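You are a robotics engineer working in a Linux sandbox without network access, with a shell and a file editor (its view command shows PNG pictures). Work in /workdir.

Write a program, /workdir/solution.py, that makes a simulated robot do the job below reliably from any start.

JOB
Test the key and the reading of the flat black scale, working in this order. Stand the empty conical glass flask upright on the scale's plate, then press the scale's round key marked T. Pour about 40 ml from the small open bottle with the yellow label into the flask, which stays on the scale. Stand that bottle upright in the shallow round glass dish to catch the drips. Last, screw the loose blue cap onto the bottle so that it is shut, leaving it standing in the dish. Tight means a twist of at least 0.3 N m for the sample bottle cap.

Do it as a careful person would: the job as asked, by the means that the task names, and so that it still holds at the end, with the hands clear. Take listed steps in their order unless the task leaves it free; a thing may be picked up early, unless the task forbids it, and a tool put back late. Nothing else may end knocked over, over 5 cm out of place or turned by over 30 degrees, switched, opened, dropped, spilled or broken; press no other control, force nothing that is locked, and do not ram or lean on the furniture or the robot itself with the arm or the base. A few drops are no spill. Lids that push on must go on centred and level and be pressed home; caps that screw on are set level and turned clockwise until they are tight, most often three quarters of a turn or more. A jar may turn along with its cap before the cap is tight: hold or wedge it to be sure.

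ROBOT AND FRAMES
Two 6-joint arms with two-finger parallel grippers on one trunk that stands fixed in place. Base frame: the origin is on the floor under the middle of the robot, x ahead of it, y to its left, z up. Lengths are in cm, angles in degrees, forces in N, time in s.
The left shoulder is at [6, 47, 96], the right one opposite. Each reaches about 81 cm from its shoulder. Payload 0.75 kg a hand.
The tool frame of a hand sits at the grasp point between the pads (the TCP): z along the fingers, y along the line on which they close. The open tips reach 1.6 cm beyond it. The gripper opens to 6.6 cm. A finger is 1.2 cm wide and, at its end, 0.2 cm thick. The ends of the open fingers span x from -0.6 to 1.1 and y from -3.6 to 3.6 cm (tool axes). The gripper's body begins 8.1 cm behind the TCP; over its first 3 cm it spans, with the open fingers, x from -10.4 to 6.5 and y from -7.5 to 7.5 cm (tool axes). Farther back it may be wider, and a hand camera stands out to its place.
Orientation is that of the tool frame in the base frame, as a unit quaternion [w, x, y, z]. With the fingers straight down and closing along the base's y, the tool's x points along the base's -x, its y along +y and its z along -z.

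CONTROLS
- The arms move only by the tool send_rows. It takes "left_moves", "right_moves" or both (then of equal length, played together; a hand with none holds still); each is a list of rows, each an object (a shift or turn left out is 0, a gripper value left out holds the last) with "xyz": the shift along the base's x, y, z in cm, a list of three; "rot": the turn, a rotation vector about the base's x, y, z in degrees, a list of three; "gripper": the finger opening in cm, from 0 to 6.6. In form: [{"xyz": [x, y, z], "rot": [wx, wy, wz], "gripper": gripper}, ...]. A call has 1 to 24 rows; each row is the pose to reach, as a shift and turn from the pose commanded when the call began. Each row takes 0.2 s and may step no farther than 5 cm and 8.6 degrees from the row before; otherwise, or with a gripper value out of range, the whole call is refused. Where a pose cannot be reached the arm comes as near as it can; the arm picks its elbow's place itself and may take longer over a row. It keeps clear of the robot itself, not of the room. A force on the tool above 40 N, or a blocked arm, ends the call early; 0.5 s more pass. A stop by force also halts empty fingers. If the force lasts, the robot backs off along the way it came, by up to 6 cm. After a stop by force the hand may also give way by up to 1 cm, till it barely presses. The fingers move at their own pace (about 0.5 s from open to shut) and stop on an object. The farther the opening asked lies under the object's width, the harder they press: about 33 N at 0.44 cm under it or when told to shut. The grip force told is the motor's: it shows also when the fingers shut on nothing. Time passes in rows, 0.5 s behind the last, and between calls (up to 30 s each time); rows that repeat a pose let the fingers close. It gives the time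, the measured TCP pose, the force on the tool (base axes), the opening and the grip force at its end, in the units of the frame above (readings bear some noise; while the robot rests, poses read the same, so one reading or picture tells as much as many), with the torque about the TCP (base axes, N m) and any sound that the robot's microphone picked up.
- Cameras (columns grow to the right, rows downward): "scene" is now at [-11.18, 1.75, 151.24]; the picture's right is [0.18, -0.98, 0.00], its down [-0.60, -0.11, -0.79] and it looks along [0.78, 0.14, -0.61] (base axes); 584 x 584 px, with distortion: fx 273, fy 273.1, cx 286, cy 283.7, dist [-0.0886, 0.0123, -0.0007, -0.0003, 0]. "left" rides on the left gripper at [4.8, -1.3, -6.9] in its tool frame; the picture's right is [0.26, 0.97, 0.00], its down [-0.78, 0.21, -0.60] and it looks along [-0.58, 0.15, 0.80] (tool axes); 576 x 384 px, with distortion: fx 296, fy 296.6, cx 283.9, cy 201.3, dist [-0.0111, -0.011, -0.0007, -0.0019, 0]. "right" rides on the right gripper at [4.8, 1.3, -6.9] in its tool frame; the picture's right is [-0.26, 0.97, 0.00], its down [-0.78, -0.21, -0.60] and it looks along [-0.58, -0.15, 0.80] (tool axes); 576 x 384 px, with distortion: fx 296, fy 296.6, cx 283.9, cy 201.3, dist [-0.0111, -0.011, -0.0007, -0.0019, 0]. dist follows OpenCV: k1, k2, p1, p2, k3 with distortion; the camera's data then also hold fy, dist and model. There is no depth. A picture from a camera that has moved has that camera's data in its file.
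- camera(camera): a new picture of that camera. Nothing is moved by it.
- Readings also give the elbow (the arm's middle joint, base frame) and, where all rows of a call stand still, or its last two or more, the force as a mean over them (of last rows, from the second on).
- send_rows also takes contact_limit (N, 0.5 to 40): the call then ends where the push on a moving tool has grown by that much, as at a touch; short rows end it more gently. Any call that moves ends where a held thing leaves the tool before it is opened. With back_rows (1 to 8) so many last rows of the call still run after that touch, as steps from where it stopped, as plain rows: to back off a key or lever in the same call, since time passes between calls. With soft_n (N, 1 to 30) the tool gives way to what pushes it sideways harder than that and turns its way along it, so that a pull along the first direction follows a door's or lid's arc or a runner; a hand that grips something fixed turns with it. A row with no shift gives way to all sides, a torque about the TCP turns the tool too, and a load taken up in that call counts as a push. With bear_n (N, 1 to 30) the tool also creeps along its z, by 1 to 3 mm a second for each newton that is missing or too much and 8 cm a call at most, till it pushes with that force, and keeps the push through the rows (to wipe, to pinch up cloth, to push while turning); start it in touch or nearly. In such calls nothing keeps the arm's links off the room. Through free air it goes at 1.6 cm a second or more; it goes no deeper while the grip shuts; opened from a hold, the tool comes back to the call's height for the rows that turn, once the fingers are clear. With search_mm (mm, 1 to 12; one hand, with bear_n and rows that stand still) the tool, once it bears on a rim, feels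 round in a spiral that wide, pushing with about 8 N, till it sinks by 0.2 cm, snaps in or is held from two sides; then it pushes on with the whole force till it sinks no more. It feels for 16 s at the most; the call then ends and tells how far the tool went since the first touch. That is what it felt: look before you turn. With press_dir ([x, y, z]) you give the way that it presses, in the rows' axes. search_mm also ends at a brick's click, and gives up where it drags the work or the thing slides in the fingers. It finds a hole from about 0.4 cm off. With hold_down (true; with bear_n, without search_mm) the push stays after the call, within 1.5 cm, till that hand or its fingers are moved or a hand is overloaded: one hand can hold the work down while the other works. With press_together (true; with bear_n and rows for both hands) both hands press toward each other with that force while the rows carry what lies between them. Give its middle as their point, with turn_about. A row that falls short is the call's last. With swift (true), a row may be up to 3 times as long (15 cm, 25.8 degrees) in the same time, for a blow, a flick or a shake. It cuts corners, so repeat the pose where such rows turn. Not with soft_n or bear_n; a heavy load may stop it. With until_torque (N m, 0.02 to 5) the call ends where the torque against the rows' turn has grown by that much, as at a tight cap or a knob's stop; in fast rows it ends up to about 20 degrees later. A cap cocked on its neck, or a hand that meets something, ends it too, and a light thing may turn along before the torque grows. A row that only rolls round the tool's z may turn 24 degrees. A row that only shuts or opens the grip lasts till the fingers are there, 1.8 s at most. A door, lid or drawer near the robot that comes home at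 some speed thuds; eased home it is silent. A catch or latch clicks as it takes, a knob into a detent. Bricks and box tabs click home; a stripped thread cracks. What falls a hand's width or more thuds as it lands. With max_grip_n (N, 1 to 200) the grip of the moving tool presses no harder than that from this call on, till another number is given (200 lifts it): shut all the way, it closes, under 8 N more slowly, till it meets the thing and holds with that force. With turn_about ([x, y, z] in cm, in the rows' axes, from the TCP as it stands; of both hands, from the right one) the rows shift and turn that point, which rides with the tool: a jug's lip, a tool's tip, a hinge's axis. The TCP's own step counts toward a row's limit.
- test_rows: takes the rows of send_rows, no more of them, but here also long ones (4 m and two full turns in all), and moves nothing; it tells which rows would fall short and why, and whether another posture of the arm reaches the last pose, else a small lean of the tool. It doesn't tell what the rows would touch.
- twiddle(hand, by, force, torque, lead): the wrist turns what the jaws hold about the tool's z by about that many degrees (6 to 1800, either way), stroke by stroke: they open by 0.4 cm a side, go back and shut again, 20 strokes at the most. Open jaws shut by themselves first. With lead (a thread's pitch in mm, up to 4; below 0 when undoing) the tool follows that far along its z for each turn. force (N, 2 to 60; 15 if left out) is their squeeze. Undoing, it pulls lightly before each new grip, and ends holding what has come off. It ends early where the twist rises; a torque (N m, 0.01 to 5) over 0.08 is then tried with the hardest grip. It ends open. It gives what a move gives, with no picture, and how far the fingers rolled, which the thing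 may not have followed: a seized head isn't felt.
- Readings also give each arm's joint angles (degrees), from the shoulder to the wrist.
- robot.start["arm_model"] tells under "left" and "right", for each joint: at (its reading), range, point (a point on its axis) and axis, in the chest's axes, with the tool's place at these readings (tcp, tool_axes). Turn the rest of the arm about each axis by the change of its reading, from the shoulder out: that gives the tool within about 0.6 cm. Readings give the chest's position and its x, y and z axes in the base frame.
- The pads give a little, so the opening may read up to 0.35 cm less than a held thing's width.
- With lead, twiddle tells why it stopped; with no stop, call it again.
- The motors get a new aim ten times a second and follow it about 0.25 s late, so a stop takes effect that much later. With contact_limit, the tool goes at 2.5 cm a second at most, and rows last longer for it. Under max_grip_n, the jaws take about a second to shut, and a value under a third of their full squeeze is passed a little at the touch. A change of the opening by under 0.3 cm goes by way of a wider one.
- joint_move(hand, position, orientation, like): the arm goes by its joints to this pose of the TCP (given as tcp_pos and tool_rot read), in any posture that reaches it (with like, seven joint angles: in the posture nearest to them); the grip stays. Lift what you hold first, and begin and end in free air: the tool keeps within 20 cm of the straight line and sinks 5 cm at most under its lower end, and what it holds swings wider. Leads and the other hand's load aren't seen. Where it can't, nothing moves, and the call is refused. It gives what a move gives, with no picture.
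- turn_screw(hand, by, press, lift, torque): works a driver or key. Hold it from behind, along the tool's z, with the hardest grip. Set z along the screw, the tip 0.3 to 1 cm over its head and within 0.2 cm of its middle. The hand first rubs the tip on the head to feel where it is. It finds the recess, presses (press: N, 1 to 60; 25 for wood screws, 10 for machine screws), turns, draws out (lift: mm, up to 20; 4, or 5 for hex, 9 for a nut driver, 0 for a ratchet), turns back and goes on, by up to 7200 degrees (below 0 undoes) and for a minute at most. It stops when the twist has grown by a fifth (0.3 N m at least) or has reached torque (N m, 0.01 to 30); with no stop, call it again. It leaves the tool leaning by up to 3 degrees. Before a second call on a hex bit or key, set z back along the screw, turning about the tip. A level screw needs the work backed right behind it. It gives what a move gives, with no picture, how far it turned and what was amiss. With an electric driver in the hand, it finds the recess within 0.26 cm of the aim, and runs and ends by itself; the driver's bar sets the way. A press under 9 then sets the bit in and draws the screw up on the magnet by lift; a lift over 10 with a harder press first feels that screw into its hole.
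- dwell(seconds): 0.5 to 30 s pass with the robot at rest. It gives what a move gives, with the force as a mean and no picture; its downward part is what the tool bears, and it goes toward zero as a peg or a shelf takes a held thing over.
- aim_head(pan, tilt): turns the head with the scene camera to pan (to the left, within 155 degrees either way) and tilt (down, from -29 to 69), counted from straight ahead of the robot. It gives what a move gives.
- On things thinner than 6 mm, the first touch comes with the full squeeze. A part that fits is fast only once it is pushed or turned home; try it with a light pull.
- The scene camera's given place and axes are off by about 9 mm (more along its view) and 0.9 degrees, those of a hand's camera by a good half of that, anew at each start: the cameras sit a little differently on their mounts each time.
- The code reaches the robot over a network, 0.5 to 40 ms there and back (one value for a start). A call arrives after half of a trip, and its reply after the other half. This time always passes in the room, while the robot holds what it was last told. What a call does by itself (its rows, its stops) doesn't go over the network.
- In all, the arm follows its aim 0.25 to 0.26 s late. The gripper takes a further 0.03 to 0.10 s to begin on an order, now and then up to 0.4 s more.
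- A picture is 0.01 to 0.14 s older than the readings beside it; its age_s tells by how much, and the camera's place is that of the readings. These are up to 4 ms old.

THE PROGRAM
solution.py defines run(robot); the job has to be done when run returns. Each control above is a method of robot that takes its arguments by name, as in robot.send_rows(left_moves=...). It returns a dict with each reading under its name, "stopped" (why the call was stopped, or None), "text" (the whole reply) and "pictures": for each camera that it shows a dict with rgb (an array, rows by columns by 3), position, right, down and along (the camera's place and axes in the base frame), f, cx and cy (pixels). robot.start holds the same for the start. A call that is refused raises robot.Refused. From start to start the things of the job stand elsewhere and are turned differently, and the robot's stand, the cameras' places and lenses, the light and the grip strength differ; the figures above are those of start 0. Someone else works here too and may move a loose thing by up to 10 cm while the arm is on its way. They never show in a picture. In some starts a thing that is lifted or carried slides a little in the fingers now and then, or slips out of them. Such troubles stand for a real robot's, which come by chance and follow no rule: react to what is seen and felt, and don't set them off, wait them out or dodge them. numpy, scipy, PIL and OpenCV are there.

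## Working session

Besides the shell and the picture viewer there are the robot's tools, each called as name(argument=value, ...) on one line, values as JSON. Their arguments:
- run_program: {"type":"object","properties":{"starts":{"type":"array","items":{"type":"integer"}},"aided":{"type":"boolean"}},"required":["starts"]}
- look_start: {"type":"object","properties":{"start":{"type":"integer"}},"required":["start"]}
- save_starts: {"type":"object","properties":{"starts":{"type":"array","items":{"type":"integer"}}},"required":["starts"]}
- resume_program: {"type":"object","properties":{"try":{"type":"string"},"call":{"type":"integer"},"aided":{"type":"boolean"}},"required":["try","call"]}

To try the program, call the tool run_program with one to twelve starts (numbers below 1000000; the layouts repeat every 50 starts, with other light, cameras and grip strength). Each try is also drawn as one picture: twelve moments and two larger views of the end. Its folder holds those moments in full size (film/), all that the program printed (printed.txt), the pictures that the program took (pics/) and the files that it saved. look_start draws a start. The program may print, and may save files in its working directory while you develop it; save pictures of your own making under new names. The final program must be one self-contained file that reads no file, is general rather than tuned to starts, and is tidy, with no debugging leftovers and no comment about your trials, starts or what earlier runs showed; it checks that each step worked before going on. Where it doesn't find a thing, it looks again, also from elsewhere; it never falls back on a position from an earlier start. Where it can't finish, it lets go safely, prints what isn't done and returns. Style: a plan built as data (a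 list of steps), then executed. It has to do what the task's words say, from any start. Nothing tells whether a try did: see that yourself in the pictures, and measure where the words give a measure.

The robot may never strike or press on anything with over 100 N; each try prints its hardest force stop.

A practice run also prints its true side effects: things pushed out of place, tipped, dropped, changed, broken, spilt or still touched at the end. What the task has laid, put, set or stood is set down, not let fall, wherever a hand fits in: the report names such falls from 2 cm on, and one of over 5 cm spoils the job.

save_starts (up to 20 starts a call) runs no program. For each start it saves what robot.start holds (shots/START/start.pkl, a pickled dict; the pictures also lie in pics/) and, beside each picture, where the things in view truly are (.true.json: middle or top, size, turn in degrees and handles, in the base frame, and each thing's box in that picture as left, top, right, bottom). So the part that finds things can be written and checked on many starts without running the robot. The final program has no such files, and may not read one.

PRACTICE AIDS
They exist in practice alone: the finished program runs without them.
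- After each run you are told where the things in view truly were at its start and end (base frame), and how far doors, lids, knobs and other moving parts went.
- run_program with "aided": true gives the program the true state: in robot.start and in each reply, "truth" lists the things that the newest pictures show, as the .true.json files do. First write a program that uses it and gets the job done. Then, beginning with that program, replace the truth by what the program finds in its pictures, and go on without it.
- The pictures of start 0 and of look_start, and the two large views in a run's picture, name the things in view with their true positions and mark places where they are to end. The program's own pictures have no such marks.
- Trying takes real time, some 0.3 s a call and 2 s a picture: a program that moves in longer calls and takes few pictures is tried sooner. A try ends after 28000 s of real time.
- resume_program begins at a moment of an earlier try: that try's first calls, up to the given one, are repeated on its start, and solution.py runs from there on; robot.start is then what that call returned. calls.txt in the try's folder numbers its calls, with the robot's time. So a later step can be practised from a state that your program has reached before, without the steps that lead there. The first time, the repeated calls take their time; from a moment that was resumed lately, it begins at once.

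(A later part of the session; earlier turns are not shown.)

run_program(starts=[63,83,84,113,106,109,118,103,101,121], aided=true)

```text
start 63: the program ran to its end; ended at 568 s after 343 calls; force stops 0; side effects: none; picture: runs/041_start63/film.png
truly, at the start (base frame, cm): conical flask middle [43.2, 28.8, 97.2], turned 28.0 degrees; bench scale pan top [50.8, 0.0, 91.8], turned -90.0 degrees; bench scale tare button middle [40.4, -5.5, 91.9], slid to -0.0 (shut 0.0, open 0.2); sample bottle middle [50.2, -16.9, 94.7], turned 156.0 degrees; glass dish middle [44.5, -26.2, 90.7], turned -176.0 degrees; hood light switch middle [50.9, 45.0, 130.0], turned to 14.0 degrees (shut -14.0, open 14.0); fan switch middle [50.9, 45.0, 137.0], turned to 14.0 degrees (shut -14.0, open 14.0); memory module middle [68.8, -45.9, 93.3], turned -116.0 degrees; memory module middle [67.9, -42.8, 91.9], turned -116.0 degrees
truly, at the end (base frame, cm): conical flask middle [50.7, -0.1, 99.0], turned 7.0 degrees; bench scale pan top [50.8, 0.0, 91.8], turned -90.0 degrees; bench scale tare button middle [40.4, -5.5, 91.9], slid to -0.0 (shut 0.0, open 0.2); sample bottle middle [45.1, -26.4, 95.1], turned 159.0 degrees; glass dish middle [45.0, -25.8, 90.7], turned -177.0 degrees; sample bottle cap middle [45.1, -26.4, 98.9], turned -114.0 degrees; hood light switch middle [50.9, 45.0, 130.0], turned to 14.0 degrees (shut -14.0, open 14.0); fan switch middle [50.9, 45.0, 137.0], turned to 14.0 degrees (shut -14.0, open 14.0); waste bottle cap middle [71.5, 21.5, 106.4], turned -90.0 degrees; memory module middle [67.9, -42.8, 91.9], turned -116.0 degrees; bench scale middle [49.0, 0.0, 90.9], turned -90.0 degrees; memory module middle [68.5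, -44.0, 91.9], turned -116.0 degrees; memory module middle [68.8, -45.9, 93.3], turned -116.0 degrees; waste bottle middle [71.5, 21.5, 98.6], turned -90.0 degrees; memory module middle [66.2, -14.5, 90.5], turned -85.0 degrees; wash bottle middle [72.6, 32.5, 100.5], turned -30.0 degrees
truly, parts that move: bench scale tare button slides from 0 (shut) to 2 (open) mm: -0 at the start, -0 to 1.2 on the way, -0 at the end; hood light switch turns from -14 (shut) to 14 (open) degrees: 14 at the start, 14 to 14 on the way, 14 at the end; fan switch turns from -14 (shut) to 14 (open) degrees: 14 at the start, 14 to 14 on the way, 14 at the end; stirrer speed dial turns from 0 (shut) to 270 (open) degrees: 0 at the start, 0 to 0 on the way, 0 at the end
The scale shows 40 g.
The cap is tight after 357 degrees; the wrist reads 0.58 N m.
The flask stands on the scale, which shows 40 g.
The job is done.

start 83: the program ran to its end; ended at 524 s after 312 calls; force stops 1, the hardest at 40 N; side effects: none; picture: runs/041_start83/film.png
truly, at the start (base frame, cm): conical flask middle [48.5, 29.2, 97.2], turned 63.0 degrees; bench scale pan top [45.8, 10.0, 91.8], turned -90.0 degrees; bench scale tare button middle [35.4, 4.5, 91.9], slid to -0.0 (shut 0.0, open 0.2); sample bottle middle [34.7, -3.8, 94.7], turned -74.0 degrees; glass dish middle [37.9, -13.7, 90.7], turned 21.0 degrees; hood light switch middle [45.9, 55.0, 130.0], turned to 14.0 degrees (shut -14.0, open 14.0); fan switch middle [45.9, 55.0, 137.0], turned to 14.0 degrees (shut -14.0, open 14.0); waste bottle cap middle [66.5, 31.5, 106.4], turned -90.0 degrees; memory module middle [63.8, -35.9, 93.3], turned -116.0 degrees; flow cell middle [66.8, -47.8, 94.3], turned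 -112.0 degrees; laptop memory module middle [58.6, -65.7, 90.5], turned 72.0 degrees; thin PTFE tubing middle [68.2, -52.7, 97.2]; memory module middle [60.1, -64.0, 90.2], turned -99.0 degrees; memory module middle [62.9, -32.8, 91.9], turned -116.0 degrees; white vent plug middle [70.8, -40.2, 103.4], turned -90.0 degrees; memory module middle [63.5, -34.0, 91.9], turned -116.0 degrees
truly, at the end (base frame, cm): conical flask middle [42.6, 10.1, 99.0], turned 39.0 degrees; bench scale pan top [45.8, 10.0, 91.8], turned -90.0 degrees; bench scale tare button middle [35.4, 4.5, 91.9], slid to -0.0 (shut 0.0, open 0.2); sample bottle middle [37.5, -12.8, 95.1], turned -105.0 degrees; glass dish middle [37.8, -13.3, 90.7], turned 15.0 degrees; sample bottle cap middle [37.5, -12.8, 98.9], turned -141.0 degrees; hood light switch middle [45.9, 55.0, 130.0], turned to 14.0 degrees (shut -14.0, open 14.0); fan switch middle [45.9, 55.0, 137.0], turned to 14.0 degrees (shut -14.0, open 14.0); waste bottle cap middle [66.5, 31.5, 106.4], turned -90.0 degrees; memory module middle [62.9, -32.8, 91.9], turned -116.0 degrees; bench scale middle [44.0, 10.0, 90.9], turned -90.0 degrees; waste bottle middle [66.5, 31.5, 98.6], turned -90.0 degrees; memory module middle [63.5, -34.0, 91.9], turned -116.0 degrees; memory module middle [63.8, -35.9, 93.3], turned -116.0 degrees; wash bottle middle [67.6, 42.5, 100.5], turned -30.0 degrees; memory module middle [61.2, -4.5, 90.5], turned -85.0 degrees
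truly, parts that move: bench scale tare button slides from 0 (shut) to 2 (open) mm: -0 at the start, -0 to 2 on the way, -0 at the end; hood light switch turns from -14 (shut) to 14 (open) degrees: 14 at the start, 14 to 14 on the way, 14 at the end; fan switch turns from -14 (shut) to 14 (open) degrees: 14 at the start, 14 to 14 on the way, 14 at the end; stirrer speed dial turns from 0 (shut) to 270 (open) degrees: 0 at the start, 0 to 0 on the way, 0 at the end; stirrer switch turns from -14 (shut) to 14 (open) degrees: -14 at the start, -14 to -14 on the way, -14 at the end; right waste cupboard door turns from 0 (shut) to 108 (open) degrees: 0 at the start, 0 to 0 on the way, 0 at the end
Could not press the key marked T: the left arm stopped in row 6 (left hand): the force on the tool passed its limit at 40 N (the readings are from after the stop); the commanded pose is now the measured one.
The scale shows 42 g.
The cap is tight after 397 degrees; the wrist reads 0.62 N m.
The flask stands on the scale, which shows 42 g.
The job is done.

start 84: the program ran to its end; ended at 607 s after 372 calls; force stops 0; side effects: none; picture: runs/041_start84/film.png
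truly, at the start (base frame, cm): conical flask middle [39.9, 26.8, 97.2], turned 15.0 degrees; bench scale pan top [50.8, 0.0, 91.8], turned -90.0 degrees; bench scale tare button middle [40.4, -5.5, 91.9], slid to -0.0 (shut 0.0, open 0.2); sample bottle middle [42.7, -16.0, 94.7], turned -153.0 degrees; glass dish middle [43.2, -31.6, 90.7], turned -134.0 degrees; hood light switch middle [50.9, 45.0, 130.0], turned to 14.0 degrees (shut -14.0, open 14.0); fan switch middle [50.9, 45.0, 137.0], turned to 14.0 degrees (shut -14.0, open 14.0); memory module middle [68.8, -45.9, 93.3], turned -116.0 degrees; memory module middle [67.9, -42.8, 91.9], turned -116.0 degrees
truly, at the end (base frame, cm): conical flask middle [50.4, 0.2, 99.0], turned -1.0 degrees; bench scale pan top [50.8, 0.0, 91.8], turned -90.0 degrees; bench scale tare button middle [40.4, -5.5, 91.9], slid to -0.0 (shut 0.0, open 0.2); sample bottle middle [43.0, -32.3, 95.1], turned -171.0 degrees; glass dish middle [43.0, -31.6, 90.7], turned -132.0 degrees; sample bottle cap middle [43.0, -32.3, 98.9], turned -114.0 degrees; hood light switch middle [50.9, 45.0, 130.0], turned to 14.0 degrees (shut -14.0, open 14.0); fan switch middle [50.9, 45.0, 137.0], turned to 14.0 degrees (shut -14.0, open 14.0); waste bottle cap middle [71.5, 21.5, 106.4], turned -90.0 degrees; memory module middle [67.9, -42.8, 91.9], turned -116.0 degrees; bench scale middle [49.0, 0.0, 90.9], turned -90.0 degrees; memory module middle [68.5, -44.0, 91.9], turned -116.0 degrees; memory module middle [68.8, -45.9, 93.3], turned -116.0 degrees; waste bottle middle [71.5, 21.5, 98.6], turned -90.0 degrees; memory module middle [66.2, -14.5, 90.5], turned -85.0 degrees; wash bottle middle [72.6, 32.5, 100.5], turned -30.0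 degrees
truly, parts that move: bench scale tare button slides from 0 (shut) to 2 (open) mm: -0 at the start, -0 to 1.2 on the way, -0 at the end; hood light switch turns from -14 (shut) to 14 (open) degrees: 14 at the start, 14 to 14 on the way, 14 at the end; fan switch turns from -14 (shut) to 14 (open) degrees: 14 at the start, 14 to 14 on the way, 14 at the end; stirrer speed dial turns from 0 (shut) to 270 (open) degrees: 0 at the start, 0 to 0 on the way, 0 at the end
Could not stand the flask on the scale: the flask does not stand on the plate.
The scale shows 40 g.
The cap is tight after 349 degrees; the wrist reads 0.57 N m.
The flask stands on the scale, which shows 40 g.
The job is done.

start 113: the program ran to its end; ended at 584 s after 353 calls; force stops 0; side effects: none; picture: runs/041_start113/film.png
truly, at the start (base frame, cm): conical flask middle [43.2, 28.8, 97.2], turned 28.0 degrees; bench scale pan top [50.8, 0.0, 91.8], turned -90.0 degrees; bench scale tare button middle [40.4, -5.5, 91.9], slid to -0.0 (shut 0.0, open 0.2); sample bottle middle [50.2, -16.9, 94.7], turned 156.0 degrees; glass dish middle [44.5, -26.2, 90.7], turned -176.0 degrees; hood light switch middle [50.9, 45.0, 130.0], turned to 14.0 degrees (shut -14.0, open 14.0); fan switch middle [50.9, 45.0, 137.0], turned to 14.0 degrees (shut -14.0, open 14.0); memory module middle [68.8, -45.9, 93.3], turned -116.0 degrees; memory module middle [67.9, -42.8, 91.9], turned -116.0 degrees
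truly, at the end (base frame, cm): conical flask middle [50.7, -0.2, 99.0], turned 8.0 degrees; bench scale pan top [50.8, 0.0, 91.8], turned -90.0 degrees; bench scale tare button middle [40.4, -5.5, 91.9], slid to -0.0 (shut 0.0, open 0.2); sample bottle middle [45.0, -26.1, 95.1], turned 167.0 degrees; glass dish middle [44.5, -26.0, 90.7], turned -176.0 degrees; sample bottle cap middle [45.0, -26.1, 98.9], turned -111.0 degrees; hood light switch middle [50.9, 45.0, 130.0], turned to 14.0 degrees (shut -14.0, open 14.0); fan switch middle [50.9, 45.0, 137.0], turned to 14.0 degrees (shut -14.0, open 14.0); waste bottle cap middle [71.5, 21.5, 106.4], turned -90.0 degrees; memory module middle [67.9, -42.8, 91.9], turned -116.0 degrees; bench scale middle [49.0, 0.0, 90.9], turned -90.0 degrees; memory module middle [68.5, -44.0, 91.9], turned -116.0 degrees; memory module middle [68.8, -45.9, 93.3], turned -116.0 degrees; waste bottle middle [71.5, 21.5, 98.6], turned -90.0 degrees; memory module middle [66.2, -14.5, 90.5], turned -85.0 degrees; wash bottle middle [72.6, 32.5, 100.5], turned -30.0 degrees
truly, parts that move: bench scale tare button slides from 0 (shut) to 2 (open) mm: -0 at the start, -0 to 2 on the way, -0 at the end; hood light switch turns from -14 (shut) to 14 (open) degrees: 14 at the start, 14 to 14 on the way, 14 at the end; fan switch turns from -14 (shut) to 14 (open) degrees: 14 at the start, 14 to 14 on the way, 14 at the end; stirrer speed dial turns from 0 (shut) to 270 (open) degrees: 0 at the start, 0 to 0 on the way, 0 at the end
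The scale shows 40 g.
The cap is tight after 353 degrees; the wrist reads 0.56 N m.
The flask stands on the scale, which shows 40 g.
The job is done.

start 106: the program ran to its end; ended at 503 s after 302 calls; force stops 0; side effects: none; picture: runs/041_start106/film.png
truly, at the start (base frame, cm): conical flask middle [47.4, 30.9, 97.2], turned 6.0 degrees; bench scale pan top [50.8, 10.0, 91.8], turned -90.0 degrees; bench scale tare button middle [40.4, 4.5, 91.9], slid to -0.0 (shut 0.0, open 0.2); sample bottle middle [48.7, -10.9, 94.7], turned -84.0 degrees; glass dish middle [36.3, -21.3, 90.7], turned -72.0 degrees; hood light switch middle [50.9, 55.0, 130.0], turned to 14.0 degrees (shut -14.0, open 14.0); fan switch middle [50.9, 55.0, 137.0], turned to 14.0 degrees (shut -14.0, open 14.0)
truly, at the end (base frame, cm): conical flask middle [48.8, 7.3, 99.0], turned -17.0 degrees; bench scale pan top [50.8, 10.0, 91.8], turned -90.0 degrees; bench scale tare button middle [40.4, 4.5, 91.9], slid to -0.0 (shut 0.0, open 0.2); sample bottle middle [36.7, -21.3, 95.1], turned -74.0 degrees; glass dish middle [36.3, -21.3, 90.7], turned -72.0 degrees; sample bottle cap middle [36.7, -21.3, 98.9], turned -104.0 degrees; hood light switch middle [50.9, 55.0, 130.0], turned to 14.0 degrees (shut -14.0, open 14.0); fan switch middle [50.9, 55.0, 137.0], turned to 14.0 degrees (shut -14.0, open 14.0); waste bottle cap middle [71.5, 31.5, 106.4], turned -90.0 degrees; memory module middle [67.9, -32.8, 91.9], turned -116.0 degrees; bench scale middle [49.0, 10.0, 90.9], turned -90.0 degrees; waste bottle middle [71.5, 31.5, 98.6], turned -90.0 degrees; memory module middle [68.5, -34.0, 91.9], turned -116.0 degrees; memory module middle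 [68.8, -35.9, 93.3], turned -116.0 degrees; wash bottle middle [72.6, 42.5, 100.5], turned -30.0 degrees; memory module middle [66.2, -4.5, 90.5], turned -85.0 degrees
truly, parts that move: bench scale tare button slides from 0 (shut) to 2 (open) mm: -0 at the start, -0 to 1.2 on the way, -0 at the end; hood light switch turns from -14 (shut) to 14 (open) degrees: 14 at the start, 14 to 14 on the way, 14 at the end; fan switch turns from -14 (shut) to 14 (open) degrees: 14 at the start, 14 to 14 on the way, 14 at the end; stirrer speed dial turns from 0 (shut) to 270 (open) degrees: 0 at the start, 0 to 0 on the way, 0 at the end; stirrer switch turns from -14 (shut) to 14 (open) degrees: -14 at the start, -14 to -14 on the way, -14 at the end
The scale shows 41 g.
The cap is tight after 354 degrees; the wrist reads 0.60 N m.
The flask stands on the scale, which shows 41 g.
The job is done.

start 109: the program ran to its end; ended at 566 s after 341 calls; force stops 0; side effects: none; picture: runs/041_start109/film.png
truly, at the start (base frame, cm): conical flask middle [42.5, 16.9, 97.2], turned -112.0 degrees; bench scale pan top [50.8, 0.0, 91.8], turned -90.0 degrees; bench scale tare button middle [40.4, -5.5, 91.9], slid to -0.0 (shut 0.0, open 0.2); sample bottle middle [54.0, -19.0, 94.7], turned 139.0 degrees; glass dish middle [37.1, -25.2, 90.7], turned -75.0 degrees; hood light switch middle [50.9, 45.0, 130.0], turned to 14.0 degrees (shut -14.0, open 14.0); fan switch middle [50.9, 45.0, 137.0], turned to 14.0 degrees (shut -14.0, open 14.0); memory module middle [68.8, -45.9, 93.3], turned -116.0 degrees; memory module middle [67.9, -42.8, 91.9], turned -116.0 degrees
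truly, at the end (base frame, cm): conical flask middle [51.0, -0.1, 99.0], turned -120.0 degrees; bench scale pan top [50.8, 0.0, 91.8], turned -90.0 degrees; bench scale tare button middle [40.4, -5.5, 91.9], slid to -0.0 (shut 0.0, open 0.2); sample bottle middle [37.8, -25.4, 95.1], turned 140.0 degrees; glass dish middle [37.4, -25.4, 90.7], turned -78.0 degrees; sample bottle cap middle [37.8, -25.4, 98.9], turned -111.0 degrees; hood light switch middle [50.9, 45.0, 130.0], turned to 14.0 degrees (shut -14.0, open 14.0); fan switch middle [50.9, 45.0, 137.0], turned to 14.0 degrees (shut -14.0, open 14.0); waste bottle cap middle [71.5, 21.5, 106.4], turned -90.0 degrees; memory module middle [67.9, -42.8, 91.9], turned -116.0 degrees; bench scale middle [49.0, 0.0, 90.9], turned -90.0 degrees; memory module middle [68.5, -44.0, 91.9], turned -116.0 degrees; memory module middle [68.8, -45.9, 93.3], turned -116.0 degrees; waste bottle middle [71.5, 21.5, 98.6], turned -90.0 degrees; memory module middle [66.2, -14.5, 90.5], turned -85.0 degrees; wash bottle middle [72.6, 32.5, 100.5], turned -30.0 degrees
truly, parts that move: bench scale tare button slides from 0 (shut) to 2 (open) mm: -0 at the start, -0 to 0.8 on the way, -0 at the end; hood light switch turns from -14 (shut) to 14 (open) degrees: 14 at the start, 14 to 14 on the way, 14 at the end; fan switch turns from -14 (shut) to 14 (open) degrees: 14 at the start, 14 to 14 on the way, 14 at the end
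The scale shows 39 g.
The cap is tight after 358 degrees; the wrist reads 0.56 N m.
The flask stands on the scale, which shows 39 g.
The job is done.

start 118: the program ran to its end; ended at 537 s after 312 calls; force stops 0; side effects: none; picture: runs/041_start118/film.png
truly, at the start (base frame, cm): conical flask middle [41.6, 22.5, 97.2], turned 154.0 degrees; bench scale pan top [45.8, 5.0, 91.8], turned -90.0 degrees; bench scale tare button middle [35.4, -0.5, 91.9], slid to -0.0 (shut 0.0, open 0.2); sample bottle middle [50.6, -17.9, 94.7], turned -48.0 degrees; glass dish middle [28.3, -10.1, 90.7], turned -165.0 degrees; hood light switch middle [45.9, 50.0, 130.0], turned to 14.0 degrees (shut -14.0, open 14.0); fan switch middle [45.9, 50.0, 137.0], turned to 14.0 degrees (shut -14.0, open 14.0); memory module middle [63.8, -40.9, 93.3], turned -116.0 degrees; memory module middle [62.9, -37.8, 91.9], turned -116.0 degrees; memory module middle [63.5, -39.0, 91.9], turned -116.0 degrees; flow cell middle [66.8, -52.8, 94.3], turned -112.0 degrees; memory module middle [64.9, -41.3, 92.0], turned -116.0 degrees; white vent plug middle [70.8, -45.2, 103.4], turned -90.0 degrees; waste bottle cap middle [66.5, 26.5, 106.4], turned -90.0 degrees; white vent plug middle [70.0, -40.0, 101.4], turned -90.0 degrees; slotted board rack middle [64.4, -39.7, 91.5], turned -116.0 degrees
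truly, at the end (base frame, cm): conical flask middle [45.8, 4.9, 99.0], turned 142.0 degrees; bench scale pan top [45.8, 5.0, 91.8], turned -90.0 degrees; bench scale tare button middle [35.4, -0.5, 91.9], slid to -0.0 (shut 0.0, open 0.2); sample bottle middle [28.8, -10.0, 95.1], turned -29.0 degrees; glass dish middle [28.4, -10.1, 90.7], turned -166.0 degrees; sample bottle cap middle [28.8, -10.0, 98.9], turned -164.0 degrees; hood light switch middle [45.9, 50.0, 130.0], turned to 14.0 degrees (shut -14.0, open 14.0); fan switch middle [45.9, 50.0, 137.0], turned to 14.0 degrees (shut -14.0, open 14.0); waste bottle cap middle [66.5, 26.5, 106.4], turned -90.0 degrees; memory module middle [62.9, -37.8, 91.9], turned -116.0 degrees; bench scale middle [44.0, 5.0, 90.9], turned -90.0 degrees; waste bottle middle [66.5, 26.5, 98.6], turned -90.0 degrees; memory module middle [63.5, -39.0, 91.9], turned -116.0 degrees; memory module middle [63.8, -40.9, 93.3], turned -116.0 degrees; wash bottle middle [67.6, 37.5, 100.5], turned -30.0 degrees; memory module middle [61.2, -9.5, 90.5], turned -85.0 degrees
truly, parts that move: bench scale tare button slides from 0 (shut) to 2 (open) mm: -0 at the start, -0 to 2 on the way, -0 at the end; hood light switch turns from -14 (shut) to 14 (open) degrees: 14 at the start, 14 to 14 on the way, 14 at the end; fan switch turns from -14 (shut) to 14 (open) degrees: 14 at the start, 14 to 14 on the way, 14 at the end; stirrer speed dial turns from 0 (shut) to 270 (open) degrees: 0 at the start, 0 to 0 on the way, 0 at the end; right waste cupboard door turns from 0 (shut) to 108 (open) degrees: 0 at the start, 0 to 0 on the way, 0 at the end
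The scale shows 40 g.
The cap is tight after 512 degrees; the wrist reads 0.63 N m.
The flask stands on the scale, which shows 40 g.
The job is done.

start 103: the program ran to its end; ended at 525 s after 303 calls; force stops 0; side effects: none; picture: runs/041_start103/film.png
truly, at the start (base frame, cm): conical flask middle [38.1, 20.9, 97.2], turned 56.0 degrees; bench scale pan top [45.8, 5.0, 91.8], turned -90.0 degrees; bench scale tare button middle [35.4, -0.5, 91.9], slid to -0.0 (shut 0.0, open 0.2); sample bottle middle [50.5, -23.8, 94.7], turned 35.0 degrees; glass dish middle [28.6, -25.1, 90.7], turned 89.0 degrees; hood light switch middle [45.9, 50.0, 130.0], turned to 14.0 degrees (shut -14.0, open 14.0); fan switch middle [45.9, 50.0, 137.0], turned to 14.0 degrees (shut -14.0, open 14.0); memory module middle [63.8, -40.9, 93.3], turned -116.0 degrees; memory module middle [62.9, -37.8, 91.9], turned -116.0 degrees; memory module middle [63.5, -39.0, 91.9], turned -116.0 degrees; flow cell middle [66.8, -52.8, 94.3], turned -112.0 degrees; memory module middle [64.9, -41.3, 92.0], turned -116.0 degrees; white vent plug middle [70.8, -45.2, 103.4], turned -90.0 degrees; waste bottle cap middle [66.5, 26.5, 106.4], turned -90.0 degrees; white vent plug middle [70.0, -40.0, 101.4], turned -90.0 degrees; slotted board rack middle [64.4, -39.7, 91.5], turned -116.0 degrees
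truly, at the end (base frame, cm): conical flask middle [45.8, 4.7, 99.0], turned 48.0 degrees; bench scale pan top [45.8, 5.0, 91.8], turned -90.0 degrees; bench scale tare button middle [35.4, -0.5, 91.9], slid to -0.0 (shut 0.0, open 0.2); sample bottle middle [29.1, -24.7, 95.1], turned 57.0 degrees; glass dish middle [28.7, -25.0, 90.7], turned 89.0 degrees; sample bottle cap middle [29.1, -24.7, 98.9], turned -101.0 degrees; hood light switch middle [45.9, 50.0, 130.0], turned to 14.0 degrees (shut -14.0, open 14.0); fan switch middle [45.9, 50.0, 137.0], turned to 14.0 degrees (shut -14.0, open 14.0); waste bottle cap middle [66.5, 26.5, 106.4], turned -90.0 degrees; memory module middle [62.9, -37.8, 91.9], turned -116.0 degrees; bench scale middle [44.0, 5.0, 90.9], turned -90.0 degrees; memory module middle [63.5, -39.0, 91.9], turned -116.0 degrees; waste bottle middle [66.5, 26.5, 98.6], turned -90.0 degrees; memory module middle [63.8, -40.9, 93.3], turned -116.0 degrees; memory module middle [61.2, -9.5, 90.5], turned -85.0 degrees; wash bottle middle [67.6, 37.5, 100.5], turned -30.0 degrees
truly, parts that move: bench scale tare button slides from 0 (shut) to 2 (open) mm: -0 at the start, -0 to 2 on the way, -0 at the end; hood light switch turns from -14 (shut) to 14 (open) degrees: 14 at the start, 14 to 14 on the way, 14 at the end; fan switch turns from -14 (shut) to 14 (open) degrees: 14 at the start, 14 to 14 on the way, 14 at the end
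The scale shows 41 g.
The cap is tight after 352 degrees; the wrist reads 0.56 N m.
The flask stands on the scale, which shows 41 g.
The job is done.

start 101: the program ran to its end; ended at 585 s after 340 calls; force stops 0; side effects: none; picture: runs/041_start101/film.png
truly, at the start (base frame, cm): conical flask middle [38.6, 15.3, 97.2], turned 138.0 degrees; bench scale pan top [50.8, -10.0, 91.8], turned -90.0 degrees; bench scale tare button middle [40.4, -15.5, 91.9], slid to -0.0 (shut 0.0, open 0.2); sample bottle middle [51.8, -33.6, 94.7], turned -120.0 degrees; glass dish middle [35.6, -26.6, 90.7], turned -119.0 degrees; hood light switch middle [50.9, 35.0, 130.0], turned to 14.0 degrees (shut -14.0, open 14.0); fan switch middle [50.9, 35.0, 137.0], turned to 14.0 degrees (shut -14.0, open 14.0); sample bottle cap middle [32.5, -15.0, 91.2], turned -90.0 degrees
truly, at the end (base frame, cm): conical flask middle [50.5, -10.5, 99.0], turned 132.0 degrees; bench scale pan top [50.8, -10.0, 91.8], turned -90.0 degrees; bench scale tare button middle [40.4, -15.5, 91.9], slid to -0.0 (shut 0.0, open 0.2); sample bottle middle [36.2, -27.2, 95.1], turned -108.0 degrees; glass dish middle [36.4, -26.7, 90.7], turned -117.0 degrees; sample bottle cap middle [36.2, -27.2, 98.9], turned -104.0 degrees; hood light switch middle [50.9, 35.0, 130.0], turned to 14.0 degrees (shut -14.0, open 14.0); fan switch middle [50.9, 35.0, 137.0], turned to 14.0 degrees (shut -14.0, open 14.0); waste bottle cap middle [71.5, 11.5, 106.4], turned -90.0 degrees; memory module middle [67.9, -52.8, 91.9], turned -116.0 degrees; bench scale middle [49.0, -10.0, 90.9], turned -90.0 degrees; memory module middle [68.5, -54.0, 91.9], turned -116.0 degrees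; memory module middle [68.8, -55.9, 93.3], turned -116.0 degrees; waste bottle middle [71.5, 11.5, 98.6], turned -90.0 degrees; memory module middle [66.2, -24.5, 90.5], turned -85.0 degrees; wash bottle middle [72.6, 22.5, 100.5], turned -30.0 degrees
truly, parts that move: bench scale tare button slides from 0 (shut) to 2 (open) mm: -0 at the start, -0 to 1 on the way, -0 at the end; hood light switch turns from -14 (shut) to 14 (open) degrees: 14 at the start, 14 to 14 on the way, 14 at the end; fan switch turns from -14 (shut) to 14 (open) degrees: 14 at the start, 14 to 14 on the way, 14 at the end; stirrer speed dial turns from 0 (shut) to 270 (open) degrees: 0 at the start, 0 to 0 on the way, 0 at the end; right waste cupboard door turns from 0 (shut) to 108 (open) degrees: 0 at the start, 0 to 0 on the way, 0 at the end
The scale shows 40 g.
The cap is tight after 358 degrees; the wrist reads 0.59 N m.
The flask stands on the scale, which shows 40 g.
The job is done.

start 121: the program ran to its end; ended at 556 s after 328 calls; force stops 0; side effects: none; picture: runs/041_start121/film.png
truly, at the start (base frame, cm): conical flask middle [38.7, 22.3, 97.2], turned 77.0 degrees; bench scale pan top [45.8, -5.0, 91.8], turned -90.0 degrees; bench scale tare button middle [35.4, -10.5, 91.9], slid to -0.0 (shut 0.0, open 0.2); sample bottle middle [50.7, -20.2, 94.7], turned 154.0 degrees; glass dish middle [29.2, -28.5, 90.7], turned 159.0 degrees; hood light switch middle [45.9, 40.0, 130.0], turned to 14.0 degrees (shut -14.0, open 14.0); fan switch middle [45.9, 40.0, 137.0], turned to 14.0 degrees (shut -14.0, open 14.0); memory module middle [62.9, -47.8, 91.9], turned -116.0 degrees; memory module middle [63.8, -50.9, 93.3], turned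 -116.0 degrees; memory module middle [63.5, -49.0, 91.9], turned -116.0 degrees; memory module middle [64.9, -51.3, 92.0], turned -116.0 degrees; white vent plug middle [70.0, -50.0, 101.4], turned -90.0 degrees; slotted board rack middle [64.4, -49.7, 91.5], turned -116.0 degrees; white vent plug middle [70.8, -55.2, 103.4], turned -90.0 degrees; memory module middle [66.9, -49.7, 91.9], turned -116.0 degrees; sample bottle cap middle [27.5, -10.0, 91.2], turned -90.0 degrees
truly, at the end (base frame, cm): conical flask middle [45.7, -4.9, 99.0], turned 54.0 degrees; bench scale pan top [45.8, -5.0, 91.8], turned -90.0 degrees; bench scale tare button middle [35.4, -10.5, 91.9], slid to -0.0 (shut 0.0, open 0.2); sample bottle middle [29.9, -28.4, 95.1], turned 159.0 degrees; glass dish middle [30.0, -28.1, 90.7], turned 160.0 degrees; sample bottle cap middle [29.9, -28.4, 98.9], turned -105.0 degrees; hood light switch middle [45.9, 40.0, 130.0], turned to 14.0 degrees (shut -14.0, open 14.0); fan switch middle [45.9, 40.0, 137.0], turned to 14.0 degrees (shut -14.0, open 14.0); waste bottle cap middle [66.5, 16.5, 106.4], turned -90.0 degrees; memory module middle [62.9, -47.8, 91.9], turned -116.0 degrees; bench scale middle [44.0, -5.0, 90.9], turned -90.0 degrees; memory module middle [63.5, -49.0, 91.9], turned -116.0 degrees; memory module middle [63.8, -50.9, 93.3], turned -116.0 degrees; waste bottle middle [66.5, 16.5, 98.6], turned -90.0 degrees; memory module middle [61.2, -19.5, 90.5], turned -85.0 degrees; wash bottle middle [67.6, 27.5, 100.5], turned -30.0 degrees
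truly, parts that move: bench scale tare button slides from 0 (shut) to 2 (open) mm: -0 at the start, -0 to 2 on the way, -0 at the end; hood light switch turns from -14 (shut) to 14 (open) degrees: 14 at the start, 14 to 14 on the way, 14 at the end; fan switch turns from -14 (shut) to 14 (open) degrees: 14 at the start, 14 to 14 on the way, 14 at the end; stirrer switch turns from -14 (shut) to 14 (open) degrees: -14 at the start, -14 to -14 on the way, -14 at the end; stirrer speed dial turns from 0 (shut) to 270 (open) degrees: 0 at the start, 0 to 0 on the way, 0 at the end; right waste cupboard door turns from 0 (shut) to 108 (open) degrees: 0 at the start, 0 to 0 on the way, 0 at the end
The scale shows 41 g.
The cap is tight after 356 degrees; the wrist reads 0.61 N m.
The flask stands on the scale, which shows 41 g.
The job is done.
```

```bash
cd /workdir && cat runs/041_start83/notes.txt | cut -c1-220 | head -150; ls runs/041_start83
```

```text
0 0s STEP find_scale
1 0s STEP calibrate
20 45s sightings 7 [-1.35  1.59 -0.12 -0.53 -0.15 -0.27 -2.04  1.08 -1.21 -0.6  -0.08  0.88  0.27 -0.1   0.16]
20 45s STEP survey
28 54s   loc survey/spot bottle [ -9.12 -13.64   0.  ] 0.46 err [ 0.18  0.16 -0.03]
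28 54s   loc survey/spot dish [ -5.92 -23.46   0.  ] 0.52 err [0.18 0.24 0.05]
28 54s   loc survey/spot cap [-16.5  -5.    0. ] 0.35 err [-0.    0.    0.05]
29 57s STEP calibrate
47 99s sightings 7 [ 0.73  2.03  0.04 -0.54  0.04 -0.19 -3.55  0.77 -2.    0.26 -0.01  0.28 -0.47  0.61 -0.1 ]
47 99s STEP survey
55 109s   loc survey/spot flask [ 4.74 19.16  0.  ] 0.55 err [ 0.24 -0.04  0.05]
56 112s STEP stand_flask
59 115s   loc stand_flask/pick/take/find/locate_near flask [ 4.66 19.16  0.  ] 0.55 err [ 0.16 -0.04  0.05]
59 115s room left [42.  0. 12.] 2.16
61 118s   loc stand_flask/pick/take/confirm/locate_near flask [ 4.78 19.08  0.  ] 0.56 err [ 0.28 -0.12  0.05]
61 118s   loc stand_flask/pick/take/locate_near flask [ 4.74 19.08  0.  ] 0.59 err [ 0.24 -0.12  0.05]
64 124s   exact stand_flask/pick/take 1 [0.08 0.06 0.1 ]
67 127s room left [0] 1.50
70 134s   exact stand_flask/set_down 2 [-0.1  -0.06  0.18]
78 143s down -0.10
84 153s   loc stand_flask/find/locate_near flask [ 1.07 -0.99  1.8 ] 0.63 err [ 0.07 -0.19  0.05]
84 153s STEP press_key
84 153s   moved conical flask [-2.7  1.3  0. ] 0
87 158s room left [65  0  0] 2.31
89 162s STOPPED press_key/play stopped in row 6 (left hand): the force on the tool passed its limit at 40 N (the readings are from after the stop); the commanded pose is now the mea
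89 162s TROUBLE the left arm stopped in row 6 (left hand): the force on the tool passed its limit at 40 N (the readings are from after the stop); the commanded pose is now the measured one
89 162s STEP press_key
95 171s room left [65  0  0] 2.31
99 178s   exact press_key 3 [ 0.16 -0.08  0.01]
101 181s HEARD press_key/play click
106 189s   read 0 [0.91 0.96]
108 191s   read 0 [0.91 0.96]
108 191s STEP pour
109 191s   read 0 [0.91 0.96]
111 192s   read 0 [0.92 0.96]
113 195s   loc pour/find/locate_near flask [-1.19  0.51  1.8 ] 0.56 err [0.21 0.41 0.05]
115 196s   loc pour/find/locate_near flask [-1.31  0.29  1.8 ] 0.54 err [0.09 0.19 0.05]
118 200s   loc pour/pick/take/find/locate_near bottle [ -9.08 -13.68   0.  ] 0.53 err [ 0.22  0.12 -0.03]
118 200s room right [ 30. -24.   3.] 1.56
120 202s   loc pour/pick/take/confirm/locate_near bottle [ -9.24 -13.94   0.  ] 0.55 err [ 0.06 -0.14 -0.03]
120 202s   loc pour/pick/take/locate_near bottle [ -9.08 -13.76   0.  ] 0.54 err [ 0.22  0.04 -0.03]
125 212s   exact pour/pick/take 2 [-0.04 -0.01 -0.15]
129 216s   held bottle err [ 0.36  0.05 -0.02] tilt 0.75 1 op 5.54 rel [-3.1 10.1  8.1]
129 216s   fit bottle 0.80 [-0. -0.  0.]
131 220s   held bottle err [0.23 0.21 0.06] tilt 1.13 1 op 5.54 rel [-3.   9.9 18.8]
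131 220s   fit bottle 0.81 [-0. -0.  0.]
139 235s   exact pour 8 [0.25 0.12 0.4 ]
140 235s   held bottle err [0.14 0.39 0.13] tilt 54.71 55 op 5.54 rel [13.2 19.  18.2]
140 235s   fit bottle 0.63 [-0. -0.  0.]
141 235s   loc pour/confirm/locate_near flask [-1.01 -0.25  1.8 ] 0.58 err [ 0.39 -0.35  0.05]
143 239s   held bottle err [0.13 0.37 0.1 ] tilt 63.98 64 op 5.54 rel [ 9.7 21.4 17.1]
143 239s   fit bottle 0.68 [-0. -0.  0.]
145 241s   held bottle err [0.12 0.36 0.01] tilt 64.00 64 op 5.54 rel [ 9.5 21.5 17. ]
145 241s   fit bottle 0.67 [-0. -0.  0.]
146 241s   loc pour/confirm/locate_near flask [-1.01 -0.25  1.8 ] 0.53 err [ 0.39 -0.35  0.05]
146 241s tip 80.12 [ 56.2   31.03  69.26 -60.09  18.12  -2.3 ] tilt 64.0 true 64 along -0.31 side 0.05 up 1.84
148 244s   read 23 [0.88 0.92]
150 246s   read 19 [0.87 0.91]
152 247s   read 19 [0.87 0.91]
154 248s   held bottle err [0.12 0.4  0.05] tilt 64.02 64 op 5.52 rel [ 9.4 21.5 17. ]
154 248s   fit bottle 0.68 [-0. -0.  0.]
155 248s   loc pour/confirm/locate_near flask [-1.03 -0.29  1.8 ] 0.56 err [ 0.37 -0.39  0.05]
155 248s tip 86.94 [ 56.31  30.95  69.31 -60.1   18.19  -2.3 ] tilt 64.0 true 64 along -0.22 side 0.09 up 1.84
157 253s   read 43 [0.91 0.95]
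159 254s   read 42 [0.88 0.95]
161 256s   read 42 [0.88 0.95]
162 258s STEP stand_bottle
163 258s   held bottle err [0.12 0.35 0.18] tilt 53.77 54 op 5.52 rel [12.9 19.  17.7]
163 258s   fit bottle 0.65 [-0. -0.  0.]
165 263s   held bottle err [ 0.25  0.18 -0.19] tilt 29.27 30 op 5.52 rel [-15.2   1.1  15.7]
165 263s   loc stand_bottle/find/locate_near dish [ -5.92 -23.8    0.  ] 0.46 err [ 0.18 -0.1   0.05]
165 263s room right [-24] 2.21
169 274s   held bottle err [ 0.4   0.   -0.02] tilt 0.16 0 op 5.52 rel [-0.2 -0.1  7.2]
169 274s   fit bottle 0.73 [-0. -0.  0.]
170 276s   exact stand_bottle/set_down 1 [ 0.01 -0.07 -0.11]
177 284s down -0.01
181 290s detour 0.51
185 298s   loc stand_bottle/check_in_dish/find/locate_near bottle [ -5.97 -23.53   0.4 ] 0.55 err [ 0.33  0.17 -0.02]
185 298s   loc stand_bottle/check_in_dish/locate_near dish [ -5.73 -23.57   0.  ] 0.40 err [0.37 0.13 0.05]
185 298s STEP lay_cap
187 303s detour 2.04
191 310s   loc lay_cap/pick/take/find/locate_near cap [-16.46  -5.12   0.  ] 0.50 err [ 0.04 -0.12  0.05]
191 310s room right [80.    0.    1.45] 1.51
193 312s   loc lay_cap/pick/take/confirm/locate_near cap [-16.46  -5.16   0.  ] 0.45 err [ 0.04 -0.16  0.05]
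193 312s   loc lay_cap/pick/take/locate_near cap [-16.46  -5.16   0.  ] 0.53 err [ 0.04 -0.16  0.05]
196 316s   exact lay_cap/pick/take 2 [-0.08  0.1   0.18]
200 319s   held cap err [ 0.14  0.   -0.02] tilt 0.66 1 op 5.02 rel [-10.4  18.7   0.2]
200 319s   fit cap 1.03 [-0.05 -0.    1.  ]
203 328s   held cap err [ 0.08 -0.03  0.17] tilt 4.15 5 op 4.99 rel [-11.5   4.5  12.5]
203 328s   loc lay_cap/find/locate_near bottle [ -6.13 -23.65   0.4 ] 0.56 err [ 0.17  0.05 -0.02]
205 331s   held cap err [0.12 0.06 0.27] tilt 0.44 1 op 4.99 rel [0.2 0.1 7.5]
205 331s   fit cap 1.02 [-0.1  0.1  0. ]
206 331s   held cap err [ 0.06 -0.01  0.22] tilt 1.41 1 op 4.99 rel [0.2 0.1 7.5]
206 331s   loc lay_cap/confirm/locate_near bottle [ -6.21 -23.61   0.4 ] 0.37 err [ 0.09  0.09 -0.02]
208 337s   exact lay_cap 2 [-0.05 -0.07  0.06]
211 341s   exact lay_cap 3 [ 0.08  0.18 -0.07]
216 351s down 0.30
221 357s   loc lay_cap/find/locate_near capped bottle [ -5.93 -23.53   0.4 ] 0.55 err [0.17 0.07 0.  ]
221 357s STEP bring_near
222 359s spot [0. 0. 0.]
222 359s STEP tighten
227 367s   loc tighten/take/find/locate_near capped bottle [ -6.01 -23.83   0.4 ] 0.57 err [ 0.09 -0.23  0.  ]
227 367s room left [12.  20.   4.8] 2.57
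229 370s   loc tighten/take/confirm/locate_near capped bottle [ -5.97 -23.91   0.4 ] 0.51 err [ 0.13 -0.31  0.  ]
229 370s   loc tighten/take/locate_near capped bottle [ -5.97 -23.87   0.4 ] 0.60 err [ 0.13 -0.27  0.  ]
233 381s   exact tighten/take 1 [-0.08  0.04 -0.11]
239 386s   loc tighten/take/find/locate_near capped bottle [ -5.77 -23.45   0.4 ] 0.53 err [0.13 0.05 0.  ]
239 386s room right [ 90.   -54.4    9.45] 1.08
241 390s   loc tighten/take/confirm/locate_near capped bottle [ -5.81 -23.45   0.4 ] 0.52 err [0.09 0.05 0.  ]
241 390s   loc tighten/take/locate_near capped bottle [ -5.81 -23.45   0.4 ] 0.58 err [0.09 0.05 0.  ]
245 395s   exact tighten/take 3 [ 0.01 -0.02  0.06]
255 413s   exact tighten 2 [ 0.06  0.09 -0.08]
263 430s   exact tighten 1 [0.01 0.01 0.01]
272 448s   exact tighten 2 [0.12 0.05 0.18]
281 466s   exact tighten 2 [-0.    0.09  0.06]
298 499s detour -0.93
302 510s STEP put_back
304 512s   loc put_back/check_in_dish/find/locate_near shut bottle [ -6.39 -22.71   0.4 ] 0.54 err [0.11 0.09 0.1 ]
304 512s   loc put_back/check_in_dish/locate_near dish [ -6.17 -23.29   0.  ] 0.38 err [0.03 0.01 0.05]
304 512s STEP look_over
307 518s   loc look_over/confirm/locate_near flask [-0.97 -0.17  1.8 ] 0.60 err [ 0.43 -0.27  0.05]
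308 518s   read 42 [0.88 0.94]
310 519s   read 42 [0.87 0.94]
310 519s STEP clear_hands
calls.txt
film
film.png
log.pkl
notes.txt
pics
printed.txt
solution.py
start.pkl
```

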